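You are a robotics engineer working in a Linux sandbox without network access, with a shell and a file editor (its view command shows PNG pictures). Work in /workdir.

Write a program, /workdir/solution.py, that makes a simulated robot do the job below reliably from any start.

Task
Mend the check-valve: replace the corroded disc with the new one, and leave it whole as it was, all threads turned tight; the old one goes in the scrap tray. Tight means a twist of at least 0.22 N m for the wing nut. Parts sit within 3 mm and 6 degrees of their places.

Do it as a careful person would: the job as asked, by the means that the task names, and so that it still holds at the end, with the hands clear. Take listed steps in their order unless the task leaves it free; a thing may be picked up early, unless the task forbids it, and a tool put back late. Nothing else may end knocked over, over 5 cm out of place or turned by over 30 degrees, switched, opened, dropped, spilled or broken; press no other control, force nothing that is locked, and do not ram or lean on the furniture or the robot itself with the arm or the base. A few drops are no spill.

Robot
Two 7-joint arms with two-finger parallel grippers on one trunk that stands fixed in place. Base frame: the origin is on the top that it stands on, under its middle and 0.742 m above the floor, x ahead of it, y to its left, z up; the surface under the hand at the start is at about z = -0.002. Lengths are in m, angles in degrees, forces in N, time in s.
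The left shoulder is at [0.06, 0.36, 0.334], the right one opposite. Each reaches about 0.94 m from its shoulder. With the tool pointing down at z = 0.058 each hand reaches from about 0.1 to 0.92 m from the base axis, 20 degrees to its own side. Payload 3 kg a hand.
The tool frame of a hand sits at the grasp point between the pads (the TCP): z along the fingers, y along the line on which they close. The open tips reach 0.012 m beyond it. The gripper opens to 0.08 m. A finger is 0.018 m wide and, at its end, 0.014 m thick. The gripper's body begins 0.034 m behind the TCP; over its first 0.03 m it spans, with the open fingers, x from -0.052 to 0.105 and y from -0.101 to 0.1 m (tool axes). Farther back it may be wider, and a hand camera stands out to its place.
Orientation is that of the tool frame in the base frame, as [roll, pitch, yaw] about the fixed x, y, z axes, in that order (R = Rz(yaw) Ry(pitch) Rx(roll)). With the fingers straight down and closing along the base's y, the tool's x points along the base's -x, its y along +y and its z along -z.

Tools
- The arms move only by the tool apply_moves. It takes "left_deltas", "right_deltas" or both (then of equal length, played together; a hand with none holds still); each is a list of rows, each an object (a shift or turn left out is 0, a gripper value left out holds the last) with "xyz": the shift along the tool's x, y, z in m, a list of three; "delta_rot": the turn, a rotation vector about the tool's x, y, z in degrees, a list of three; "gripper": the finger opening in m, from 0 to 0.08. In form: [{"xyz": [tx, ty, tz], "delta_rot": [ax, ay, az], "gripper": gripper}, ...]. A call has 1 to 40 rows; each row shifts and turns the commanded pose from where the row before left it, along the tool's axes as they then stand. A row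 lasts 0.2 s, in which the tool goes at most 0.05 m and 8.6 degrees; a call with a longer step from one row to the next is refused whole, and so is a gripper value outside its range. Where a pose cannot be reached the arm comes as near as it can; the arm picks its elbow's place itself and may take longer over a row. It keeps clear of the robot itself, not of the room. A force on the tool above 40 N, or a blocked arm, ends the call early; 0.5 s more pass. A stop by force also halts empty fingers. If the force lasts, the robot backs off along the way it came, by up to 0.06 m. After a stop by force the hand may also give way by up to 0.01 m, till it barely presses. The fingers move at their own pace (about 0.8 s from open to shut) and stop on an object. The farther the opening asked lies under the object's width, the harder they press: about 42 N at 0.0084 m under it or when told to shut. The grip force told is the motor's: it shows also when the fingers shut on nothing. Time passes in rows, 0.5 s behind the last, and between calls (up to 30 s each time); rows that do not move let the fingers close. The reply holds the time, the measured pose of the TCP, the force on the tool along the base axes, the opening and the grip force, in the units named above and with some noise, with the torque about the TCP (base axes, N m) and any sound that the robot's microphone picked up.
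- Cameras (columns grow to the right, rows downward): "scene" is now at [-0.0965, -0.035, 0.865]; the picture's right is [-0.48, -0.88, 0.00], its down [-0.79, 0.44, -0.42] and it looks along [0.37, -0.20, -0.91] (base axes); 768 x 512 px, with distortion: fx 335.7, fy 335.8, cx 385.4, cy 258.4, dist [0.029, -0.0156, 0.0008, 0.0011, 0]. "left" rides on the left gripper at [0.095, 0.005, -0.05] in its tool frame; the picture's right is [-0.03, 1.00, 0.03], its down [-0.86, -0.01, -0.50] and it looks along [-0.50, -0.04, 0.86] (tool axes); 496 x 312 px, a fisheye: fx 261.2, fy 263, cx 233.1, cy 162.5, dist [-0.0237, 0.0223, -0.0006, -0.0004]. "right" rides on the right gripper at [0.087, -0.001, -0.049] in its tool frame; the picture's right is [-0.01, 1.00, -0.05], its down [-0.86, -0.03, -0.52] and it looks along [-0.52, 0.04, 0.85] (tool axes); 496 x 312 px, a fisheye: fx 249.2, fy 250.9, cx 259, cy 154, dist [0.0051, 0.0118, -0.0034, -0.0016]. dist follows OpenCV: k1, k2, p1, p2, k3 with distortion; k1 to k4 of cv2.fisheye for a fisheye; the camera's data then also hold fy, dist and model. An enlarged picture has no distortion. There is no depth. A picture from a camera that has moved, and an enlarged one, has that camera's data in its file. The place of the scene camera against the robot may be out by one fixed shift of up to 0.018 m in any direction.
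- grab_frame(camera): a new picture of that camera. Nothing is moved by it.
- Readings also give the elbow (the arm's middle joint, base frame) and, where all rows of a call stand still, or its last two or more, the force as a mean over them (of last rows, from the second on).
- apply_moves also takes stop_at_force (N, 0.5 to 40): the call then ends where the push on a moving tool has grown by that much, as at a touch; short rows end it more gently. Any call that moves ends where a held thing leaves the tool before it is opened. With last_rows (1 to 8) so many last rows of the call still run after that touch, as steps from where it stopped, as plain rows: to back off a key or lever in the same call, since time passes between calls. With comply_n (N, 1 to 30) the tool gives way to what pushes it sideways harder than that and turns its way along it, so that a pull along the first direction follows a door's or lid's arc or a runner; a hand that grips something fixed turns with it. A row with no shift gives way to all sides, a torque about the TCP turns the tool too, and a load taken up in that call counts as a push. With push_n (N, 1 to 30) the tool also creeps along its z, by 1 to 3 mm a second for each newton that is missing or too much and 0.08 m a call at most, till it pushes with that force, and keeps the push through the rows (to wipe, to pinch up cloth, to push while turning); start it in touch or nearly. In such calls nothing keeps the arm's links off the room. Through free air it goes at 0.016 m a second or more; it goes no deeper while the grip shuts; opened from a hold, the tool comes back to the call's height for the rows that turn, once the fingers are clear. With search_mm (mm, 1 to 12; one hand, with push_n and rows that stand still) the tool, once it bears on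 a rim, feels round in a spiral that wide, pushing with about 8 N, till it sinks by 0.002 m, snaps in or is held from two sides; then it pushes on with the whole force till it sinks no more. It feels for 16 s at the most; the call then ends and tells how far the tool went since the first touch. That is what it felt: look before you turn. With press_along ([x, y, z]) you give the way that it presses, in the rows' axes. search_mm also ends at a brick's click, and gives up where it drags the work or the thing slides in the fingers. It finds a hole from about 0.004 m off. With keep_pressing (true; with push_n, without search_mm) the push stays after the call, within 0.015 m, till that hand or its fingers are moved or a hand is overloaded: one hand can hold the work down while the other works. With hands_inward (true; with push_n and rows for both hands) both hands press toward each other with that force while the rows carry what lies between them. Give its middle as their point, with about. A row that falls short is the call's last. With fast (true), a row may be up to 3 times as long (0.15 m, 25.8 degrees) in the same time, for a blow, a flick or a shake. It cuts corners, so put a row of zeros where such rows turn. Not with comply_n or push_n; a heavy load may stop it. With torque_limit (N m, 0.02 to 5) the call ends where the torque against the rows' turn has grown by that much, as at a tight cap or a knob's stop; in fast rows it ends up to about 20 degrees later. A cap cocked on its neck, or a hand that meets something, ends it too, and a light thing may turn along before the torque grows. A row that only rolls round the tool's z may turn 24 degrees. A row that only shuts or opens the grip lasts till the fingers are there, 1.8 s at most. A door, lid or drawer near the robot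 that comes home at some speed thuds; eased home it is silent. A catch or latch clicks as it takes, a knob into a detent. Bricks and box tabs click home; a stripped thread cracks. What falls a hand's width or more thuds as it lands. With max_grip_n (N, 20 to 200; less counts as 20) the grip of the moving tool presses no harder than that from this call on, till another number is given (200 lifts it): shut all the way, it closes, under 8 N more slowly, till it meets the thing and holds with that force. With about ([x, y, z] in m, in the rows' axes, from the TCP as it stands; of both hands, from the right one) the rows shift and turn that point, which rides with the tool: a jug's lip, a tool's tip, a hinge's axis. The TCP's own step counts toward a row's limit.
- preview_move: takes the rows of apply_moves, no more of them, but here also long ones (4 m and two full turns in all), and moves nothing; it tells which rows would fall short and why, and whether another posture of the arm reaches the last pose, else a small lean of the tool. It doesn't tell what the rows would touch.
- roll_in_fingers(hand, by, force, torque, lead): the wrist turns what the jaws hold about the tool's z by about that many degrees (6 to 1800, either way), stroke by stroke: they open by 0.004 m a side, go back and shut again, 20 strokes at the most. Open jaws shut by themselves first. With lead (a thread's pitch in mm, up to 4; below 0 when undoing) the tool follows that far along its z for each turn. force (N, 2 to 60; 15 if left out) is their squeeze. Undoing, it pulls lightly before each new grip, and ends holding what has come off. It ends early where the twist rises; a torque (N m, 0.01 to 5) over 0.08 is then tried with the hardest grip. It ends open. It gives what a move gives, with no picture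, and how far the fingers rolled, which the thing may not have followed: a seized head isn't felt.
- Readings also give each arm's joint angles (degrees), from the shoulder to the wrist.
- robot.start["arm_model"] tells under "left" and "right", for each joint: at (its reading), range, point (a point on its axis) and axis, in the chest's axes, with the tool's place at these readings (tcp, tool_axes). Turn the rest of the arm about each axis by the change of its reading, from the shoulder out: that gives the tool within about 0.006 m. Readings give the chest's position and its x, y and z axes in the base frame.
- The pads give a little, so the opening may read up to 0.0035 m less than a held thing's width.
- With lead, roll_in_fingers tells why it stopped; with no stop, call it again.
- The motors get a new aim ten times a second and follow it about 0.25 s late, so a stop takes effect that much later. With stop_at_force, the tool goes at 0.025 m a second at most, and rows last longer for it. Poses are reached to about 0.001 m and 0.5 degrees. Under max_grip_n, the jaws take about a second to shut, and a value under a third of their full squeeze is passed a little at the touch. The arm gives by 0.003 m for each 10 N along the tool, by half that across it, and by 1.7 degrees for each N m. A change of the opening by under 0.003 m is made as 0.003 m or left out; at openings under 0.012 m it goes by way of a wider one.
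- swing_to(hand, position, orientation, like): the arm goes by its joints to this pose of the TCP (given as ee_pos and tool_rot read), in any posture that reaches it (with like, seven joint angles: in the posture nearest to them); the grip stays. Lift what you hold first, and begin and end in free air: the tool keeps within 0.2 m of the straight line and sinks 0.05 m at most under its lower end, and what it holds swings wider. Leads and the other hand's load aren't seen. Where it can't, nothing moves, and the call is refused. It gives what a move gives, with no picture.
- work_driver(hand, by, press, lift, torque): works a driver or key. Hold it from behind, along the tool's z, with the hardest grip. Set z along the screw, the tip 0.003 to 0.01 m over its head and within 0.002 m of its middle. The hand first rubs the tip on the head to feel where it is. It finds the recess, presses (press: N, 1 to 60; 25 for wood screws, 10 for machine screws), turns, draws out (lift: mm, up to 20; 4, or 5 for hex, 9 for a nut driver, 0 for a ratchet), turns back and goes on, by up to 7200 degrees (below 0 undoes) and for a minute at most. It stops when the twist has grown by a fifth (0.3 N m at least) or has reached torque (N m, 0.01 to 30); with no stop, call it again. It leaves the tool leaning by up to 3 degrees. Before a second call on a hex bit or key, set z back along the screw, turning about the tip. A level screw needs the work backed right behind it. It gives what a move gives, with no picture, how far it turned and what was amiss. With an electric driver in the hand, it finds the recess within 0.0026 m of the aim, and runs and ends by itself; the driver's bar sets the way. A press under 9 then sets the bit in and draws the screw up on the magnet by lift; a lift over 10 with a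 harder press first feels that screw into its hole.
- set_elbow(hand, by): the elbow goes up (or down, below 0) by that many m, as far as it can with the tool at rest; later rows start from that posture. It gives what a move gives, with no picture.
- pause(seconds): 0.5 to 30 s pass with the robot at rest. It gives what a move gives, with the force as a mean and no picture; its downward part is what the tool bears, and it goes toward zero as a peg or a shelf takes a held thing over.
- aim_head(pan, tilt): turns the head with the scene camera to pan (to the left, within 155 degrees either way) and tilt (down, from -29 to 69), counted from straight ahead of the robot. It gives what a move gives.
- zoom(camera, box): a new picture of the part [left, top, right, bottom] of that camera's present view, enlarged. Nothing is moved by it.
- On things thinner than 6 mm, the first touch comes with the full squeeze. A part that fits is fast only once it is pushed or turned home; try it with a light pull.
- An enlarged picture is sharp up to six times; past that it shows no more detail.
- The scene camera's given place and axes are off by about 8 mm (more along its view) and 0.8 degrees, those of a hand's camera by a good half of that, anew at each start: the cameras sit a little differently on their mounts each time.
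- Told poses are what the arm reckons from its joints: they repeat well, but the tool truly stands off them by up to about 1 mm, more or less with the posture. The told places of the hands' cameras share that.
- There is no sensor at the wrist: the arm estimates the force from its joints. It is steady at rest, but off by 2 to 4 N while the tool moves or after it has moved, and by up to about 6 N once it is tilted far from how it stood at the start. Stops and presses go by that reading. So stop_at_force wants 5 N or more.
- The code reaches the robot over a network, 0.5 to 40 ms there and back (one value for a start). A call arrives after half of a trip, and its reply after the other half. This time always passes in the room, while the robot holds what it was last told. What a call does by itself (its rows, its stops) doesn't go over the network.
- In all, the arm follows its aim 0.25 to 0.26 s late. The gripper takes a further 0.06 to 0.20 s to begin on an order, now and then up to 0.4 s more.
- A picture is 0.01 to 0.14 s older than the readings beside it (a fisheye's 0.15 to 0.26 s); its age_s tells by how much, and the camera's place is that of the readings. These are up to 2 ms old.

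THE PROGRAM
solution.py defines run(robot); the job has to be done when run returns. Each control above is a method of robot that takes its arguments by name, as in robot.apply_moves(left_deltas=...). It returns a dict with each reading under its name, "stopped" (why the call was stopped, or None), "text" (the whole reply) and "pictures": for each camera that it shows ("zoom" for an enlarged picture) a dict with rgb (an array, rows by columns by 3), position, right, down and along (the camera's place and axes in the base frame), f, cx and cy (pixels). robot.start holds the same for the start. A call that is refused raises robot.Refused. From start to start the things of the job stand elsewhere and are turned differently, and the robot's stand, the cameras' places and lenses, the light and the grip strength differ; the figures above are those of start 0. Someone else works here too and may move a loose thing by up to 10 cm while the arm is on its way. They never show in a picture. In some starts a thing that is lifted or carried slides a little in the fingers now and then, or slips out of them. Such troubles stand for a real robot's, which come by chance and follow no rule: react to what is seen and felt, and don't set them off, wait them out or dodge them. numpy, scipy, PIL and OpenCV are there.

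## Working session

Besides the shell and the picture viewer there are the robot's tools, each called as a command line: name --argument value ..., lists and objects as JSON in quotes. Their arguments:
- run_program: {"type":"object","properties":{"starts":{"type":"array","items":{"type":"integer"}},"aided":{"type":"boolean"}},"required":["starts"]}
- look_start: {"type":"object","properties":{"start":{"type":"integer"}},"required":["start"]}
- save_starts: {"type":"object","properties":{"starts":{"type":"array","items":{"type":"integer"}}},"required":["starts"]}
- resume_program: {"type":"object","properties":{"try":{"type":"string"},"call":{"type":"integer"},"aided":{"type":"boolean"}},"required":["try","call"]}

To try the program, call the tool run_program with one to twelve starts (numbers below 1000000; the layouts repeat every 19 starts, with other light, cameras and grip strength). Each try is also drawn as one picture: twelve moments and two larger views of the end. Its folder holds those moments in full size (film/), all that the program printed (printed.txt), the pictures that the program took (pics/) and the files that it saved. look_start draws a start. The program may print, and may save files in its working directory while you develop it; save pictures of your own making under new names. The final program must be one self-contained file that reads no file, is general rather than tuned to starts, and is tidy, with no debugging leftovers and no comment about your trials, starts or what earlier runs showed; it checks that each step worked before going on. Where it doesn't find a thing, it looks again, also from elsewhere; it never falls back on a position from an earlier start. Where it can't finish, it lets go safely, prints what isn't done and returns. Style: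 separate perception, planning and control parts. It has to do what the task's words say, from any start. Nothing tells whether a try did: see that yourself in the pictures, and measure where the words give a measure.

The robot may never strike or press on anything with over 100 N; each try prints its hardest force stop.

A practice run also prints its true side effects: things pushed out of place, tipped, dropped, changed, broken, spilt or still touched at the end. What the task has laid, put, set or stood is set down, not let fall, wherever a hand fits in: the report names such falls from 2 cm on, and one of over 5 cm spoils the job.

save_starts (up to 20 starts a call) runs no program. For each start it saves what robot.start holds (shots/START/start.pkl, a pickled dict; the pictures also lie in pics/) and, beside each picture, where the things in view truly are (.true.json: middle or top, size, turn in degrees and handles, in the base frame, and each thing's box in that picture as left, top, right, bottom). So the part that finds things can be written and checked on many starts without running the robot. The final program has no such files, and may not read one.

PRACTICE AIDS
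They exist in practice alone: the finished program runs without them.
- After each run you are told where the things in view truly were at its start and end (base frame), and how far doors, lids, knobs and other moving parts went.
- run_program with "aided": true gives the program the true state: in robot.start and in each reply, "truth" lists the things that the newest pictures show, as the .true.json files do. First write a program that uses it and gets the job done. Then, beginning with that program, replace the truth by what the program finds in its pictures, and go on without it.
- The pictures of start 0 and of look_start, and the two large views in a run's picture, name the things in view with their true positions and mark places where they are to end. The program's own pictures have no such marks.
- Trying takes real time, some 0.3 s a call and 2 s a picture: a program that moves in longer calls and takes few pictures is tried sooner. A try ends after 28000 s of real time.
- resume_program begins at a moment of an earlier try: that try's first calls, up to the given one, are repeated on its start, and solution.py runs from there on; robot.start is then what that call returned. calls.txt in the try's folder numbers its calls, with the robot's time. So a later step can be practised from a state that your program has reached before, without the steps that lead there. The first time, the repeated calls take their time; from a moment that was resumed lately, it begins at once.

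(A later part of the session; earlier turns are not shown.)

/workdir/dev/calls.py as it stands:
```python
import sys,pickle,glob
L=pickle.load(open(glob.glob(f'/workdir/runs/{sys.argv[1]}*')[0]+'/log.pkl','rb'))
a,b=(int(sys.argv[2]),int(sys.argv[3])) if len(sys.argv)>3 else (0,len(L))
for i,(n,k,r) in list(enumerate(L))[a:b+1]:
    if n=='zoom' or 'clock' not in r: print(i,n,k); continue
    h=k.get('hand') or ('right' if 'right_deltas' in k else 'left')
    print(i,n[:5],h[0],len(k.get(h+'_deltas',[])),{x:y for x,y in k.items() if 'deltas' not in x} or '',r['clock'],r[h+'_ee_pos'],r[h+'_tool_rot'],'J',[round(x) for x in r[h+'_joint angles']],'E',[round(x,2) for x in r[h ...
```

run_program --starts '[29,30,31,33]' --aided true

```text
start 29: the program ran to its end; ended at 819 s after 312 calls; force stops 0; side effects: none; picture: runs/020_start29/film.png
truly, at the start (base frame, m): new disc middle [0.239, -0.171, 0.029], turned 147.0 degrees; valve bonnet middle [0.342, -0.281, 0.084], turned -95.0 degrees; wing nut middle [0.347, -0.225, 0.085], turned -95.0 degrees; wing nut middle [0.336, -0.338, 0.086], turned 162.0 degrees; scrap tray top [0.254, -0.472, -0.004], turned -102.0 degrees; valve leaflet middle [0.563, -0.19, 0.127], turned -93.0 degrees; cap nut middle [0.427, 0.216, 0.021], turned -134.0 degrees; scrap tray middle [0.254, -0.472, 0.008], turned -102.0 degrees
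truly, at the end (base frame, m): new disc middle [0.342, -0.281, 0.056], turned 149.0 degrees; valve bonnet middle [0.342, -0.281, 0.084], turned -95.0 degrees; wing nut middle [0.347, -0.225, 0.085], turned -173.0 degrees; wing nut middle [0.336, -0.338, 0.085], turned -87.0 degrees; corroded disc middle [0.28, -0.481, 0.033], turned -110.0 degrees; scrap tray top [0.254, -0.472, -0.004], turned -102.0 degrees; injector leaflet middle [0.6, 0.403, 0.127], turned -98.0 degrees; cap nut middle [0.427, 0.216, 0.021], turned -134.0 degrees; nozzle middle [0.371, 0.275, 0.021], turned -87.0 degrees
                                                                                                                                                                                                                                                                                                                                                                                                                                                                                                                                                                                                                                                                                                                                                                                                                                                                                                                                                                                                                                                                                                                                                                                                                                                                                                                                                                                                                                                                                                                                                                                                                                                                                                                                                                                                                                                                    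                                                                                                                                                                                                                                                                                                                                                                                                                                                                                                                                                                                                                                                                                          

calls 313 clock 819 real 757 cpu 40

start 30: the program ran to its end; ended at 938 s after 349 calls; force stops 0; side effects: none; picture: runs/020_start30/film.png
truly, at the start (base frame, m): new disc middle [0.485, -0.258, 0.028], turned -71.0 degrees; valve bonnet middle [0.356, -0.297, 0.085], turned -96.0 degrees; wing nut middle [0.362, -0.24, 0.085], turned -96.0 degrees; wing nut middle [0.349, -0.355, 0.086], turned -37.0 degrees; scrap tray top [0.364, -0.522, -0.005], turned -140.0 degrees; valve leaflet middle [0.608, -0.326, 0.116], turned -96.0 degrees; scrap tray middle [0.364, -0.522, 0.006], turned -140.0 degrees; cap nut middle [0.423, 0.202, 0.023], turned -83.0 degrees
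truly, at the end (base frame, m): new disc middle [0.355, -0.298, 0.056], turned -71.0 degrees; valve bonnet middle [0.356, -0.298, 0.084], turned -97.0 degrees; wing nut middle [0.362, -0.24, 0.085], turned -152.0 degrees; wing nut middle [0.349, -0.355, 0.085], turned -89.0 degrees; corroded disc middle [0.363, -0.523, 0.032], turned -96.0 degrees; scrap tray top [0.364, -0.522, -0.005], turned -140.0 degrees; injector leaflet middle [0.627, 0.42, 0.116], turned -88.0 degrees; nozzle middle [0.49, 0.302, 0.021], turned -170.0 degrees; cap nut middle [0.423, 0.202, 0.023], turned -83.0 degrees; copper ring middle [0.353, 0.225, 0.01], turned -96.0 degrees
                                                                                                                                                                                                                                                                                                                                                                                                                                                                                                                                                                                                                                                                                                                                                                                                                                                                                                                                                                                                                                                                                                                                                                                                                                                                                                                                                                                                                                                                                                                                                                                                                                                                                                                                                                                                      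                                                                                                                                                                                                                                                                                                                                                                                                                                                                                                                                                                                                      
[72] the wing nut left the fingers
[87] neither hand has room or reach for it
[95] the wing nut left the fingers
[205] the bonnet left the fingers
calls 350 clock 938 real 847 cpu 53

start 31: the program ran to its end; ended at 569 s after 238 calls; force stops 0; side effects: none; picture: runs/020_start31/film.png
truly, at the start (base frame, m): new disc middle [0.172, -0.201, 0.03], turned 89.0 degrees; valve bonnet middle [0.353, -0.282, 0.084], turned -85.0 degrees; wing nut middle [0.348, -0.227, 0.084], turned -85.0 degrees; wing nut middle [0.358, -0.337, 0.085], turned 12.0 degrees; scrap tray top [0.256, -0.52, -0.002], turned -107.0 degrees; valve leaflet middle [0.551, -0.304, 0.119], turned -101.0 degrees; scrap tray middle [0.256, -0.52, 0.008], turned -107.0 degrees; clamping nut middle [0.357, -0.692, 0.002], turned -59.0 degrees; clamping nut middle [0.24, -0.701, 0.002], turned -85.0 degrees; channel plate middle [0.373, -0.822, 0.011], turned -100.0 degrees; channel plate middle [0.457, -0.832, 0.01], turned -86.0 degrees; plate rest middle [0.358, -0.813, 0.002], turned -59.0 degrees
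truly, at the end (base frame, m): new disc middle [0.172, -0.201, 0.03], turned 89.0 degrees; valve bonnet middle [0.353, -0.282, 0.084], turned -85.0 degrees; wing nut middle [0.302, -0.102, 0.005], turned 94.0 degrees; wing nut middle [0.333, 0.008, 0.005], turned 157.0 degrees; injector leaflet middle [0.453, 0.443, 0.119], turned -84.0 degrees; cap nut middle [0.303, 0.242, 0.027], turned -30.0 degrees; nozzle middle [0.311, 0.325, 0.024], turned -135.0 degrees
                                                                                                                                                                                                                                                                                                                                                                                                                                                                                                                                                                                                                                                                                                                                                                                                                                                                                                                                                                                                                                                                                                                                                                                                                                                                                                                                                                                                                                                                                                                                                                                                                                                                                                                                                                                                                                                                                                                                                                                                         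                                                                                                                                                                                         
[120] the bonnet left the fingers
[149] the pictures of the valve do not agree
[163] the pictures of the valve do not agree
[177] the pictures of the valve do not agree
[191] the pictures of the valve do not agree
[206] the pictures of the valve do not agree
[220] the pictures of the valve do not agree
[235] the pictures of the valve do not agree
calls 239 clock 569 real 519 cpu 24

start 33: the program ran to its end; ended at 369 s after 150 calls; force stops 0; side effects: none; picture: runs/020_start33/film.png
truly, at the start (base frame, m): new disc middle [0.454, -0.182, 0.03], turned -79.0 degrees; valve bonnet middle [0.367, -0.239, 0.083], turned -89.0 degrees; wing nut middle [0.366, -0.185, 0.085], turned -165.0 degrees; wing nut middle [0.368, -0.293, 0.085], turned -32.0 degrees; scrap tray top [0.314, -0.415, 0.0], turned -109.0 degrees; scrap tray middle [0.314, -0.415, 0.01], turned -109.0 degrees; valve leaflet middle [0.588, -0.147, 0.121], turned -85.0 degrees; clamping nut middle [0.364, -0.637, 0.004], turned -99.0 degrees; clamping nut middle [0.297, -0.652, 0.004], turned -111.0 degrees; cap nut middle [0.364, 0.247, 0.027], turned -53.0 degrees
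truly, at the end (base frame, m): new disc middle [0.454, -0.182, 0.03], turned -79.0 degrees; valve bonnet middle [0.186, -0.028, 0.017], turned -89.0 degrees; wing nut middle [0.294, -0.059, 0.007], turned 167.0 degrees; wing nut middle [0.284, 0.041, 0.007], turned 150.0 degrees; corroded disc middle [0.313, -0.413, 0.034], turned -89.0 degrees; scrap tray top [0.314, -0.415, 0.0], turned -109.0 degrees; scrap tray middle [0.314, -0.415, 0.01], turned -109.0 degrees; clamping nut middle [0.364, -0.637, 0.004], turned -99.0 degrees; clamping nut middle [0.297, -0.652, 0.004], turned -111.0 degrees; valve leaflet middle [0.588, -0.147, 0.121], turned -85.0 degrees; channel plate middle [0.363, -0.768, 0.012], turned -88.0 degrees; channel plate middle [0.263, -0.798, 0.012], turned -89.0 degrees
                                                                                                                                                                                                                                                                                                                                                                                                                                                                                                                                                                                                                                                                                                                                                                                                                                                                                                                                                                                                                                                                                                                                                                                                                                                                                                                                                                                                                                                                                                                                                                                                                                                       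                                                                                                                                                                                                                                                                                                                                                                                
[135] the left arm fell short of its goal
[136] the left arm fell short of its goal
[137] the left arm fell short of its goal
[138] the left arm fell short of its goal
[139] the left arm fell short of its goal
[140] the left arm fell short of its goal
[141] the left arm fell short of its goal
[142] the left arm fell short of its goal
[143] the left arm fell short of its goal
[144] the left arm fell short of its goal
[145] the left arm fell short of its goal
[146] the left arm fell short of its goal
calls 151 clock 369 real 348 cpu 19
```

```bash
cd /workdir; cat > dev/log.sh <<'E'
#!/bin/bash
# dev/log.sh RUNPREFIX a b : debug lines of calls a..b
f=$(ls -d /workdir/runs/$1* | head -1); [ -f $f/debug.txt ] && f=$f/debug.txt || f=$f/printed.txt
awk -v a=$2 -v b=$3 '{ if (match($0,/\[[0-9]+\]/) && RSTART<6) n=substr($0,RSTART+1,RLENGTH-2)+0; if (n>=a && n<=b && $0 !~ /^ *$/) print }' $f | sed 's/array//g; s/the force on the tool changed.*/touch/; s/apply_moves //; s/ | assumed.* #/ #/; s/  */ /g' | cut -c1-${4:-200}
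E
chmod +x dev/log.sh; dev/log.sh 020_start30 70 116; dev/log.sh 020_start30 204 222; echo; dev/log.sh 020_start31 116 149; echo; dev/log.sh 020_start33 132 137 300; python3 dev/calls.py 020_start33 133 137 | cut -c1-220
```

```text
[71] 199s held wing nut shift [-0.6 -0.2 0.7] turn [ 0. -0.1 -6.1] sup 0.81 err [ 0.9 -0.6 -0.6] yaw -0.3 tilt 0.1/0 #18
[71] 199s twist -180 -179 dz -0.6 h 35.4 w 15.9 F [-0.4 0.1 0.5] T -0.02 err [ 0.9 -0.6 -0.6] yaw -0.3 tilt 0.1/0
 [72] heard: thud stopped in row 7 (left hand): the held thing left the tool; is now the measured one
[72] 201s MISHAP the wing nut left the fingers
[72] 201s == free_hand left
[74] 204s == take_off wing nut left
[80] 215s sightings wing nut [([ 267.4, -119.4, 6. ])] ['#19', '#20', '#21']
[87] 228s anyhow wing nut [ 277.5 -115.9 -0.9] yaw -86.0 sup 0.84 err [ 0. -0.7 0.1] yaw 0.0 tilt 89.7/90 ['#22', '#23', '#24']
[87] 228s == put_aside wing nut left
[87] 228s MISHAP neither hand has room or reach for it
[90] 245s match wing nut [ 277.4 -115.4 -0.9] yaw -86.2 sup 0.87 err [-0.1 -0.1 0.1] yaw -0.2 tilt 89.7/90 #25
[94] 250s held wing nut shift [-0.3 0.2 0.4] turn [0. 0.1 0.4] sup 0.92 err [-0.4 -0. -0.3] yaw -0.6 tilt 89.6/90 #26
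 [95] heard: thud stopped in row 15 (left hand): the held thing left the tool; is now the measured one
[95] 254s MISHAP the wing nut left the fingers
[95] 254s == free_hand left
[97] 257s == take_off wing nut left
[103] 267s sightings wing nut [([ 295.9, -104.7, 11. ]), ([ 363.9, -200.2, 21.9]), ([346.2, 212.3, 5. ])] ['#27', '#28', '#29']
[110] 280s anyhow wing nut [ 298.8 -104.9 -8.7] yaw -68.8 sup 0.84 err [-0.1 -0.9 0.8] yaw 0.2 tilt 0.3/0 ['#30', '#31', '#32']
[110] 280s == put_aside wing nut left
[110] 280s == take_off wing nut left
[112] 291s stud h 0.90 (was 0.00) yaw 59 dyaw 59 sup 0.87 err [0.7 0. 0.8] yaw -0.5 tilt 0.0/0 #33
[114] 300s twist -195 -195 dz -4.0 h 1.6 w 15.9 F [ 2.2 -4.4 -6.2] T -0.04 err [0.1 0.1 0.5] yaw 0.1 tilt 0.0/0
[72] the wing nut left the fingers
[87] neither hand has room or reach for it
[95] the wing nut left the fingers
[204] 511s held bonnet shift [-0.7 0.5 0.6] turn [0. 0.3 0.1] sup 0.80 err [-0.2 1. 0.5] yaw 0.3 tilt 0.3/0 #56
 [205] heard: thud stopped in row 5 (right hand): the held thing left the tool; is now the measured one
[205] 513s MISHAP the bonnet left the fingers
[205] 513s == free_hand right
[207] 516s == put_in bonnet right
[213] 532s sightings bonnet [([174.6, 50.9, 16. ])] ['#57', '#58', '#59']
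[221] 548s anyhow bonnet [167.5 50. -8.8] yaw -73.5 sup 0.79 err [-0.6 0. 0.6] yaw 0.5 tilt 0.1/0 ['#60', '#61', '#62']
[205] the bonnet left the fingers
calls 350 clock 938 real 847 cpu 53

[117] 333s match bonnet [ 352.9 -281.6 61.3] yaw -85.0 sup 0.67 err [-0.1 0.4 -1.1] yaw -0.0 tilt 0.0/0 #26
 [120] stopped in row 7 (left hand): the held thing left the tool; is now the measured one
[120] 338s MISHAP the bonnet left the fingers
[120] 338s == free_hand left
[122] 341s == put_aside bonnet left
[128] 355s sightings bonnet [] ['#27', '#28', '#29']
[134] 364s sightings bonnet [] ['#30', '#31', '#32']
[149] 400s calib None None cam [0. 0. 0.] [0. 0. 0.] None
[149] 400s MISHAP the pictures of the valve do not agree
[149] 400s == free_hand right
[120] the bonnet left the fingers
[149] the pictures of the valve do not agree

[134] 357s match corroded disc [ 313.5 -413.6 0.5] yaw -90.0 sup 0.80 err [ 0.5 -0.6 0.6] yaw -1.0 tilt 0.0/0 #34
[134] 357s == put_in new disc left
 [135] left hand out of reach, approached as far as the arm can: row 3 (row 3: the arm would meet the other arm; short by 0.005 m and 0.0 degrees)
[135] 358s MISHAP the left arm fell short of its goal
[135] 358s == free_hand left
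 [136] left hand out of reach, approached as far as the arm can: row 1 (row 1: the arm would meet the other arm; short by 0.008 m and 0.0 degrees)
[136] 359s MISHAP the left arm fell short of its goal
[136] 359s == free_hand left
 [137] left hand out of reach, approached as far as the arm can: row 1 (row 1: the arm would meet the other arm; short by 0.008 m and 0.0 degrees)
[137] 360s MISHAP the left arm fell short of its goal
[137] 360s == free_hand left
[135] the left arm fell short of its goal
[136] the left arm fell short of its goal
[137] the left arm fell short of its goal
133 apply l 6  356.9 [0.3119, -0.4129, 0.0928] [179.4, 11.8, 97.0] J [50, 68, 38, 59, -41, 52, 4] E [0.22, 0.08, 0.39] F [0.1, -0.5, -0.2] T 0.0 w 0.0304 
134 zoom {'camera': 'left', 'box': [171, 70, 350, 248]}
135 apply l 13  358.1 [0.3077, -0.3991, 0.2111] [179.4, 11.8, 97.0] J [46, 55, 41, 67, -36, 58, 4] E [0.22, 0.11, 0.46] F [1.6, 0.9, -0.1] T 0.05 w 0.0304 
136 apply l 5  358.9 [0.3075, -0.3993, 0.2108] [179.4, 11.8, 97.0] J [47, 55, 41, 66, -36, 58, 4] E [0.22, 0.11, 0.46] F [1.5, 0.9, 0.0] T 0.04 w 0.0304 
137 apply l 5  359.6 [0.3076, -0.3993, 0.2108] [179.4, 11.8, 97.0] J [46, 55, 41, 66, -36, 58, 4] E [0.22, 0.11, 0.46] F [1.5, 1.0, 0.0] T 0.05 w 0.0304 
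```

```bash
cd /workdir && ls && wc -l src/*.py && cat src/a_geometry.py src/b_models.py
```

```text
dev
pics
runs
shots
solution.py
src
start0
tab.py
  206 src/a_geometry.py
  135 src/b_models.py
  246 src/c_vision.py
  183 src/d_finding.py
  283 src/e_planning.py
  131 src/f_control.py
  389 src/g_job.py
 1573 total
"""Replaces the corroded disc of a bilge check-valve and closes the valve again."""
import functools
import itertools
from collections import namedtuple

import cv2
import numpy as np
from scipy import ndimage
from scipy.spatial import ConvexHull
from scipy.spatial.transform import Rotation

MM = 0.001
X, Y, Z = np.eye(3)


# ---------------------------------------------------------------------------
# Geometry
# ---------------------------------------------------------------------------

def unit(v):
    return v / (np.linalg.norm(v, axis=-1, keepdims=True) + 1e-12)


def wrap(angle, period=360.0):
    """The angle brought within half a period of zero."""
    return (angle + period / 2) % period - period / 2


def heading(v):
    return float(np.degrees(np.arctan2(v[1], v[0])))


def angle_between(a, b):
    return float(np.degrees(np.arccos(np.clip(unit(a) @ unit(b), -1, 1))))


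def flat_distance(a, b):
    return float(np.hypot(a[0] - b[0], a[1] - b[1]))


class Pose:
    """A frame: origin p and axes R (as columns)."""

    def __init__(self, p=(0, 0, 0), R=np.eye(3)):
        self.p, self.R = np.array(p, float), np.array(R, float)

    def __matmul__(self, other):
        return Pose(self.p + self.R @ other.p, self.R @ other.R)

    def __call__(self, points):
        return np.asarray(points, float) @ self.R.T + self.p

    def inverse(self):
        return Pose(-self.R.T @ self.p, self.R.T)

    def shifted(self, by):
        return Pose(self.p + by, self.R)

    def turned(self, rotvec):
        """Turned about its own origin by a rotation vector in outer axes, in degrees."""
        return Pose(self.p, turn(rotvec).R @ self.R)

    def rotvec_to(self, other):
        return Rotation.from_matrix(self.R.T @ other.R).as_rotvec(degrees=True)

    def near(self, other, distance, angle):
        return np.linalg.norm(self.p - other.p) < distance and np.linalg.norm(self.rotvec_to(other)) < angle

    def towards(self, other, share):
        return (self @ turn(share * self.rotvec_to(other))).shifted(share * (other.p - self.p))

    @property
    def yaw(self):
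        return heading(self.R[:, 0])

    @property
    def tilt(self):
        return angle_between(self.R[:, 2], Z)


def turn(rotvec):
    return Pose(R=cv2.Rodrigues(np.radians(np.array(rotvec, float)))[0])


def standing(place, yaw):
    return Pose(place) @ turn([0, 0, yaw])


def ring(radius, z, x=0.0, y=0.0, corners=32):
    a = np.arange(corners) * 2 * np.pi / corners
    return np.c_[x + radius * np.cos(a), y + radius * np.sin(a), np.full(corners, z)]


def lathe(*profile, **where):
    """Corner points of a convex solid of revolution, from (radius, z) pairs."""
    return np.vstack([ring(radius, z, **where) for radius, z in profile])


def block(xs, ys, zs):
    return np.array(list(itertools.product(xs, ys, zs)), float)


class Shape:
    """A union of convex solids, with points along the edges that a picture may show.

    marks are closed lines drawn on faces, given as (points, normal of the face).
    """

    def __init__(self, solids, marks=(), scale=MM, spacing=2.5 * MM):
        self.solids = [np.asarray(s) * scale for s in solids]
        self.corners = np.vstack(self.solids)
        self.middle = (self.corners.min(0) + self.corners.max(0)) / 2
        self.radius = np.linalg.norm(self.corners - self.middle, axis=1).max()
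        hulls = [ConvexHull(s) for s in self.solids]
        self.volume = sum(h.volume for h in hulls)
        self.planes = [np.unique(h.equations.round(7), axis=0) for h in hulls]
        edges = []
        for hull in hulls:
            normals = hull.equations[:, :3]
            for i, k in itertools.product(range(len(normals)), range(3)):
                j = hull.neighbors[i, k]
                if j > i and normals[i] @ normals[j] < 0.9999:
                    edges.append((*hull.points[np.delete(hull.simplices[i], k)], normals[i], normals[j]))
        solid_edges = len(edges)
        for line, normal in marks:
            edges += [(a * scale, b * scale, normal, normal) for a, b in zip(line, np.roll(line, 1, 0))]
        a, b, first, second = (np.array(e) for e in zip(*edges))
        counts = np.maximum(1, np.round(np.linalg.norm(b - a, axis=1) / spacing)).astype(int)
        edge = np.repeat(np.arange(len(a)), counts)
        share = np.concatenate([(np.arange(n) + 0.5) / n for n in counts])
        points = a[edge] + share[:, None] * (b - a)[edge]
        outer = self.distance(points) > -0.1 * MM
        edge, self.points = edge[outer], points[outer]
        self.tangents, self.first, self.second = unit(b - a)[edge], first[edge], second[edge]
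        self.lengths = (np.linalg.norm(b - a, axis=1) / counts)[edge]
        self.sharp = (np.sum(self.first * self.second, 1) < 0.85) | (edge >= solid_edges)

    def distance(self, points):
        """A lower bound of the points' distance from the shape; negative inside."""
        return np.min([(points @ p[:, :3].T + p[:, 3]).max(1) for p in self.planes], axis=0)

    def hides(self, points, eye):
        """Which of the points the shape hides from the eye."""
        hidden = np.zeros(len(points), bool)
        for planes in self.planes:
            room = -(planes[:, :3] @ eye + planes[:, 3] + 0.15 * MM)
            rate = (points - eye) @ planes[:, :3].T + 1e-12
            share = room / rate
            enter = np.where(rate < 0, share, 0).max(1, initial=0)
            hidden |= enter < np.where(rate > 0, share, 1).min(1, initial=1)
        return hidden

    def edges_seen_from(self, eye):
        """Indices of the visible edge points, and which of them lie on an outline."""
        first = np.sum(self.first * (eye - self.points), 1) > 0
        second = np.sum(self.second * (eye - self.points), 1) > 0
        seen = np.flatnonzero((first != second) | (first & self.sharp))
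        seen = seen[~self.hides(self.points[seen], eye)]
        return seen, (first != second)[seen]


class Thing:
    """A shape at a place in the base frame, enlarged by size."""

    def __init__(self, shape, pose, size=1.0):
        self.shape, self.pose, self.size = shape, pose, size

    def at(self, pose):
        return Thing(self.shape, pose, self.size)

    def placed(self, points):
        return self.pose(np.asarray(points) * self.size)

    def local(self, points):
        return (np.asarray(points) - self.pose.p) @ self.pose.R / self.size

    @property
    def middle(self):
        return self.placed(self.shape.middle)

    @property
    def radius(self):
        return self.shape.radius * self.size

    @property
    def foot(self):
        return self.placed(self.shape.corners)[:, 2].min()

    def distance(self, points):
        return self.shape.distance(self.local(np.atleast_2d(points))) * self.size

    def hides(self, points, eye):
        near = np.linalg.norm(np.cross(unit(points - eye), self.middle - eye), axis=1) < self.radius
        if near.any():
            near[near] = self.shape.hides(self.local(points[near]), self.local(eye))
        return near

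    def comes_near(self, points, margin):
        points = points[np.linalg.norm(points - self.middle, axis=1) < self.radius + margin]
        return len(points) > 0 and self.distance(points).min() < margin

    def touches(self, other, margin):
        if np.linalg.norm(self.middle - other.middle) > self.radius + other.radius + margin:
            return False
        return (other.comes_near(self.placed(self.shape.points), margin)
                or self.comes_near(other.placed(other.shape.points), margin))
from a_geometry import *
# ---------------------------------------------------------------------------
# Models. Lengths are in mm at size 1; each origin is the middle of the foot.
# ---------------------------------------------------------------------------

STUD_X = 56.3
DISC_SEAT, BONNET_SEAT, NUT_SEAT = 27.6, 68.4, 80.7
THREAD_LENGTH = 8.2
PITCH = 1.25 * MM
FINGER_TIP = 12 * MM
TRAY_HEIGHT, TRAY_FLOOR = 30 * MM, 4 * MM
LEAFLET_WIDTH = 430 * MM


def lozenge(low, high):
    ends = [lathe((12.5, low), (12.5, high), x=x) for x in (-STUD_X, STUD_X)]
    return np.vstack([lathe((35, low), (35, high))] + ends)


def pipe(radius, start, end):
    return lathe((radius, start), (radius, end))[:, ::-1] + [0, 0, 33.9]


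def bonnet_solids(z):
    return [lathe((23.5, z), (25, z + 6.5)), lozenge(z + 6.1, z + 12.1),
            lathe((14.5, z + 12.1), (14.5, z + 41), (11.6, z + 43.9))]


def wing(side):
    outline = [(6, 2.2), (11.7, 3.9), (17.5, 12.8), (17.5, 20.4), (14.6, 22.4), (9.7, 20.4), (5.7, 10.3)]
    return np.array([(side * x, y, z) for x, z in outline for y in (-2.2, 2.2)])


def tray_shape(length, width):
    x, y, wall, height = length / 2, width / 2, 5 * MM, (0, TRAY_HEIGHT)
    walls = [block((s * x, s * (x - wall)), (-y, y), height) for s in (-1, 1)]
    walls += [block((-x, x), (s * y, s * (y - wall)), height) for s in (-1, 1)]
    return Shape(walls + [block((-x, x), (-y, y), (0, TRAY_FLOOR))], scale=1, spacing=8 * MM)


def leaflet_shape(width):
    """A card tent whose near foot runs along y."""
    corners = [(x, y, z) for x, z in ((0, 0), (0.1, 0.28), (0.2, 0)) for y in (-width / 2, width / 2)]
    return Shape([corners], scale=1, spacing=0.02)


BODY_SOLIDS = [block((-80.7, 80.7), (-48.6, 48.6), (0, 6.5)), lathe((34.6, 7.5), (34.6, 67.4)),
               lozenge(66.4, 73.9), pipe(17.5, -86.5, 86.5), pipe(32.7, 85.6, 94.1), pipe(32.7, -94.1, -85.6)]
BODY_SOLIDS += [lathe((3.9, 73.9), (3.9, 90.9), (2.1, 95.2), x=x, corners=16) for x in (-STUD_X, STUD_X)]
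BODY = Shape(BODY_SOLIDS, [(ring(25.8, 74.4), Z), (ring(34, 74.4), Z)], spacing=4 * MM)
CLOSED_VALVE = Shape(BODY_SOLIDS + bonnet_solids(BONNET_SEAT)[1:], spacing=4 * MM)
BONNET = Shape(bonnet_solids(0), [(ring(4.8, 12.1, x=x, corners=16), Z) for x in (-STUD_X, STUD_X)])
NUT = Shape([lathe((8.25, 0.2), (8.25, 10.3)), wing(-1), wing(1)], [(ring(4.3, 10.3, corners=20), Z)],
            spacing=1.3 * MM)
DISC = Shape([lathe((15.5, 0), (21, 13.4)), lathe((23.2, 13.2), (23.2, 18.1), (21.9, 19.8)),
              lathe((6.75, 19), (6.75, 66), (3.9, 71.8), corners=20)], spacing=2 * MM)

FINGER = Shape([block((-9.5, 9.5), (0, 14.5), (-6, 12)),
                np.vstack([block((-9.5, 9.5), (8, 15), [-5]), block((-10.5, 10.5), (12, 27), (-20, -36))])],
               spacing=5 * MM)
PALM = Shape([np.vstack([block((-30, 30), (-102, 102), (-34, -125)), block((-52, 40), (-40, 40), (-34, -125))]),
              block((66, 114), (-26, 26), (-34, -85)), block((30, 100), (-15, 15), (-60, -130)),
              lathe((62, -120), (62, -295), corners=12)], spacing=15 * MM)
WRIST = Shape([lathe((60, -75), (95, -30), (95, 75), corners=12)], spacing=30 * MM)
SHOULDER = Shape([np.vstack([lathe((70, 150), (75, 530), corners=12)]
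                            + [lathe((72, 270), (72, 410), y=y, corners=12) for y in (-65, 65)])], spacing=40 * MM)
ARM_BASE = Shape([lathe((85, 0), (85, 700), corners=12)], spacing=40 * MM)
MAST = Shape([lathe((50, 0), (50, 900), corners=12)], spacing=40 * MM)


def hand_things(tool, opening):
    """The two fingers and the rest of the hand."""
    fingers = [Thing(FINGER, tool @ turn([0, 0, a]) @ Pose([0, opening / 2, 0])) for a in (0, 180)]
    return fingers + [Thing(PALM, tool)]


# grip: height of the grasp; width: the part's width there; low_grip: height of a grasp from the side
Kind = namedtuple("Kind", "shape colour grip width low_grip")
WING_NUT = Kind(NUT, "brass", 14.0, 16.5, 15.0)
VALVE_BONNET = Kind(BONNET, "red", 32.0, 29.0, 34.0)
NEW_DISC = Kind(DISC, "brass", 65.0, 13.5, 40.0)
OLD_DISC = NEW_DISC._replace(colour="green")


class Part(Thing):
    """A loose part of the valve; seat is its pose in the whole valve, and lost tells that pose is outdated."""

    def __init__(self, name, kind, valve, seat):
        self.name, self.kind, self.lost = name, kind, False
        self.seat = valve.pose @ Pose(np.array(seat) * MM * valve.size)
        self.grip, self.low_grip = (height * MM * valve.size * Z for height in (kind.grip, kind.low_grip))
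        self.width = kind.width * MM * valve.size
        self.opening = self.width + 16 * MM
        super().__init__(kind.shape, self.seat, valve.size)

    def found_at(self, pose):
        """Takes the pose, or its like half a turn away where that is nearer to the last known one."""
        pose = min(pose, pose @ turn(180 * Z), key=lambda like: np.linalg.norm(like.rotvec_to(self.pose)))
        self.pose, self.lost = standing(pose.p, pose.yaw) if pose.tilt < 3 else pose, False

    @property
    def upright(self):
        return self.pose.tilt < 6

    @property
    def over_seat(self):
        """The height over its seat, or infinity where it is not in line with it."""
        in_line = self.upright and not self.lost and flat_distance(self.pose.p, self.seat.p) < 3 * MM
        return self.pose.p[2] - self.seat.p[2] if in_line else np.inf

    @property
    def seated(self):
        return self.over_seat < 2.5 * MM

    @property
    def on_stud(self):
        return self.kind is WING_NUT and self.over_seat < 15 * MM


class World:
    """What is known about the bench."""

    def __init__(self, parked_arms):
        self.valve = self.leaflet = self.tray = self.map = None
        self.parts = []
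        self.stands = [Thing(MAST, Pose())] + [Thing(shape, pose) for pose in parked_arms
                                               for shape in (ARM_BASE, SHOULDER)]

    @property
    def table(self):
        return self.valve.pose.p[2] if self.valve else 0.0

    def things(self, *without):
        known = [self.valve, self.leaflet, self.tray] + [p for p in self.parts if not p.lost] + self.stands
        return [t for t in known if t is not None and t not in without]
```

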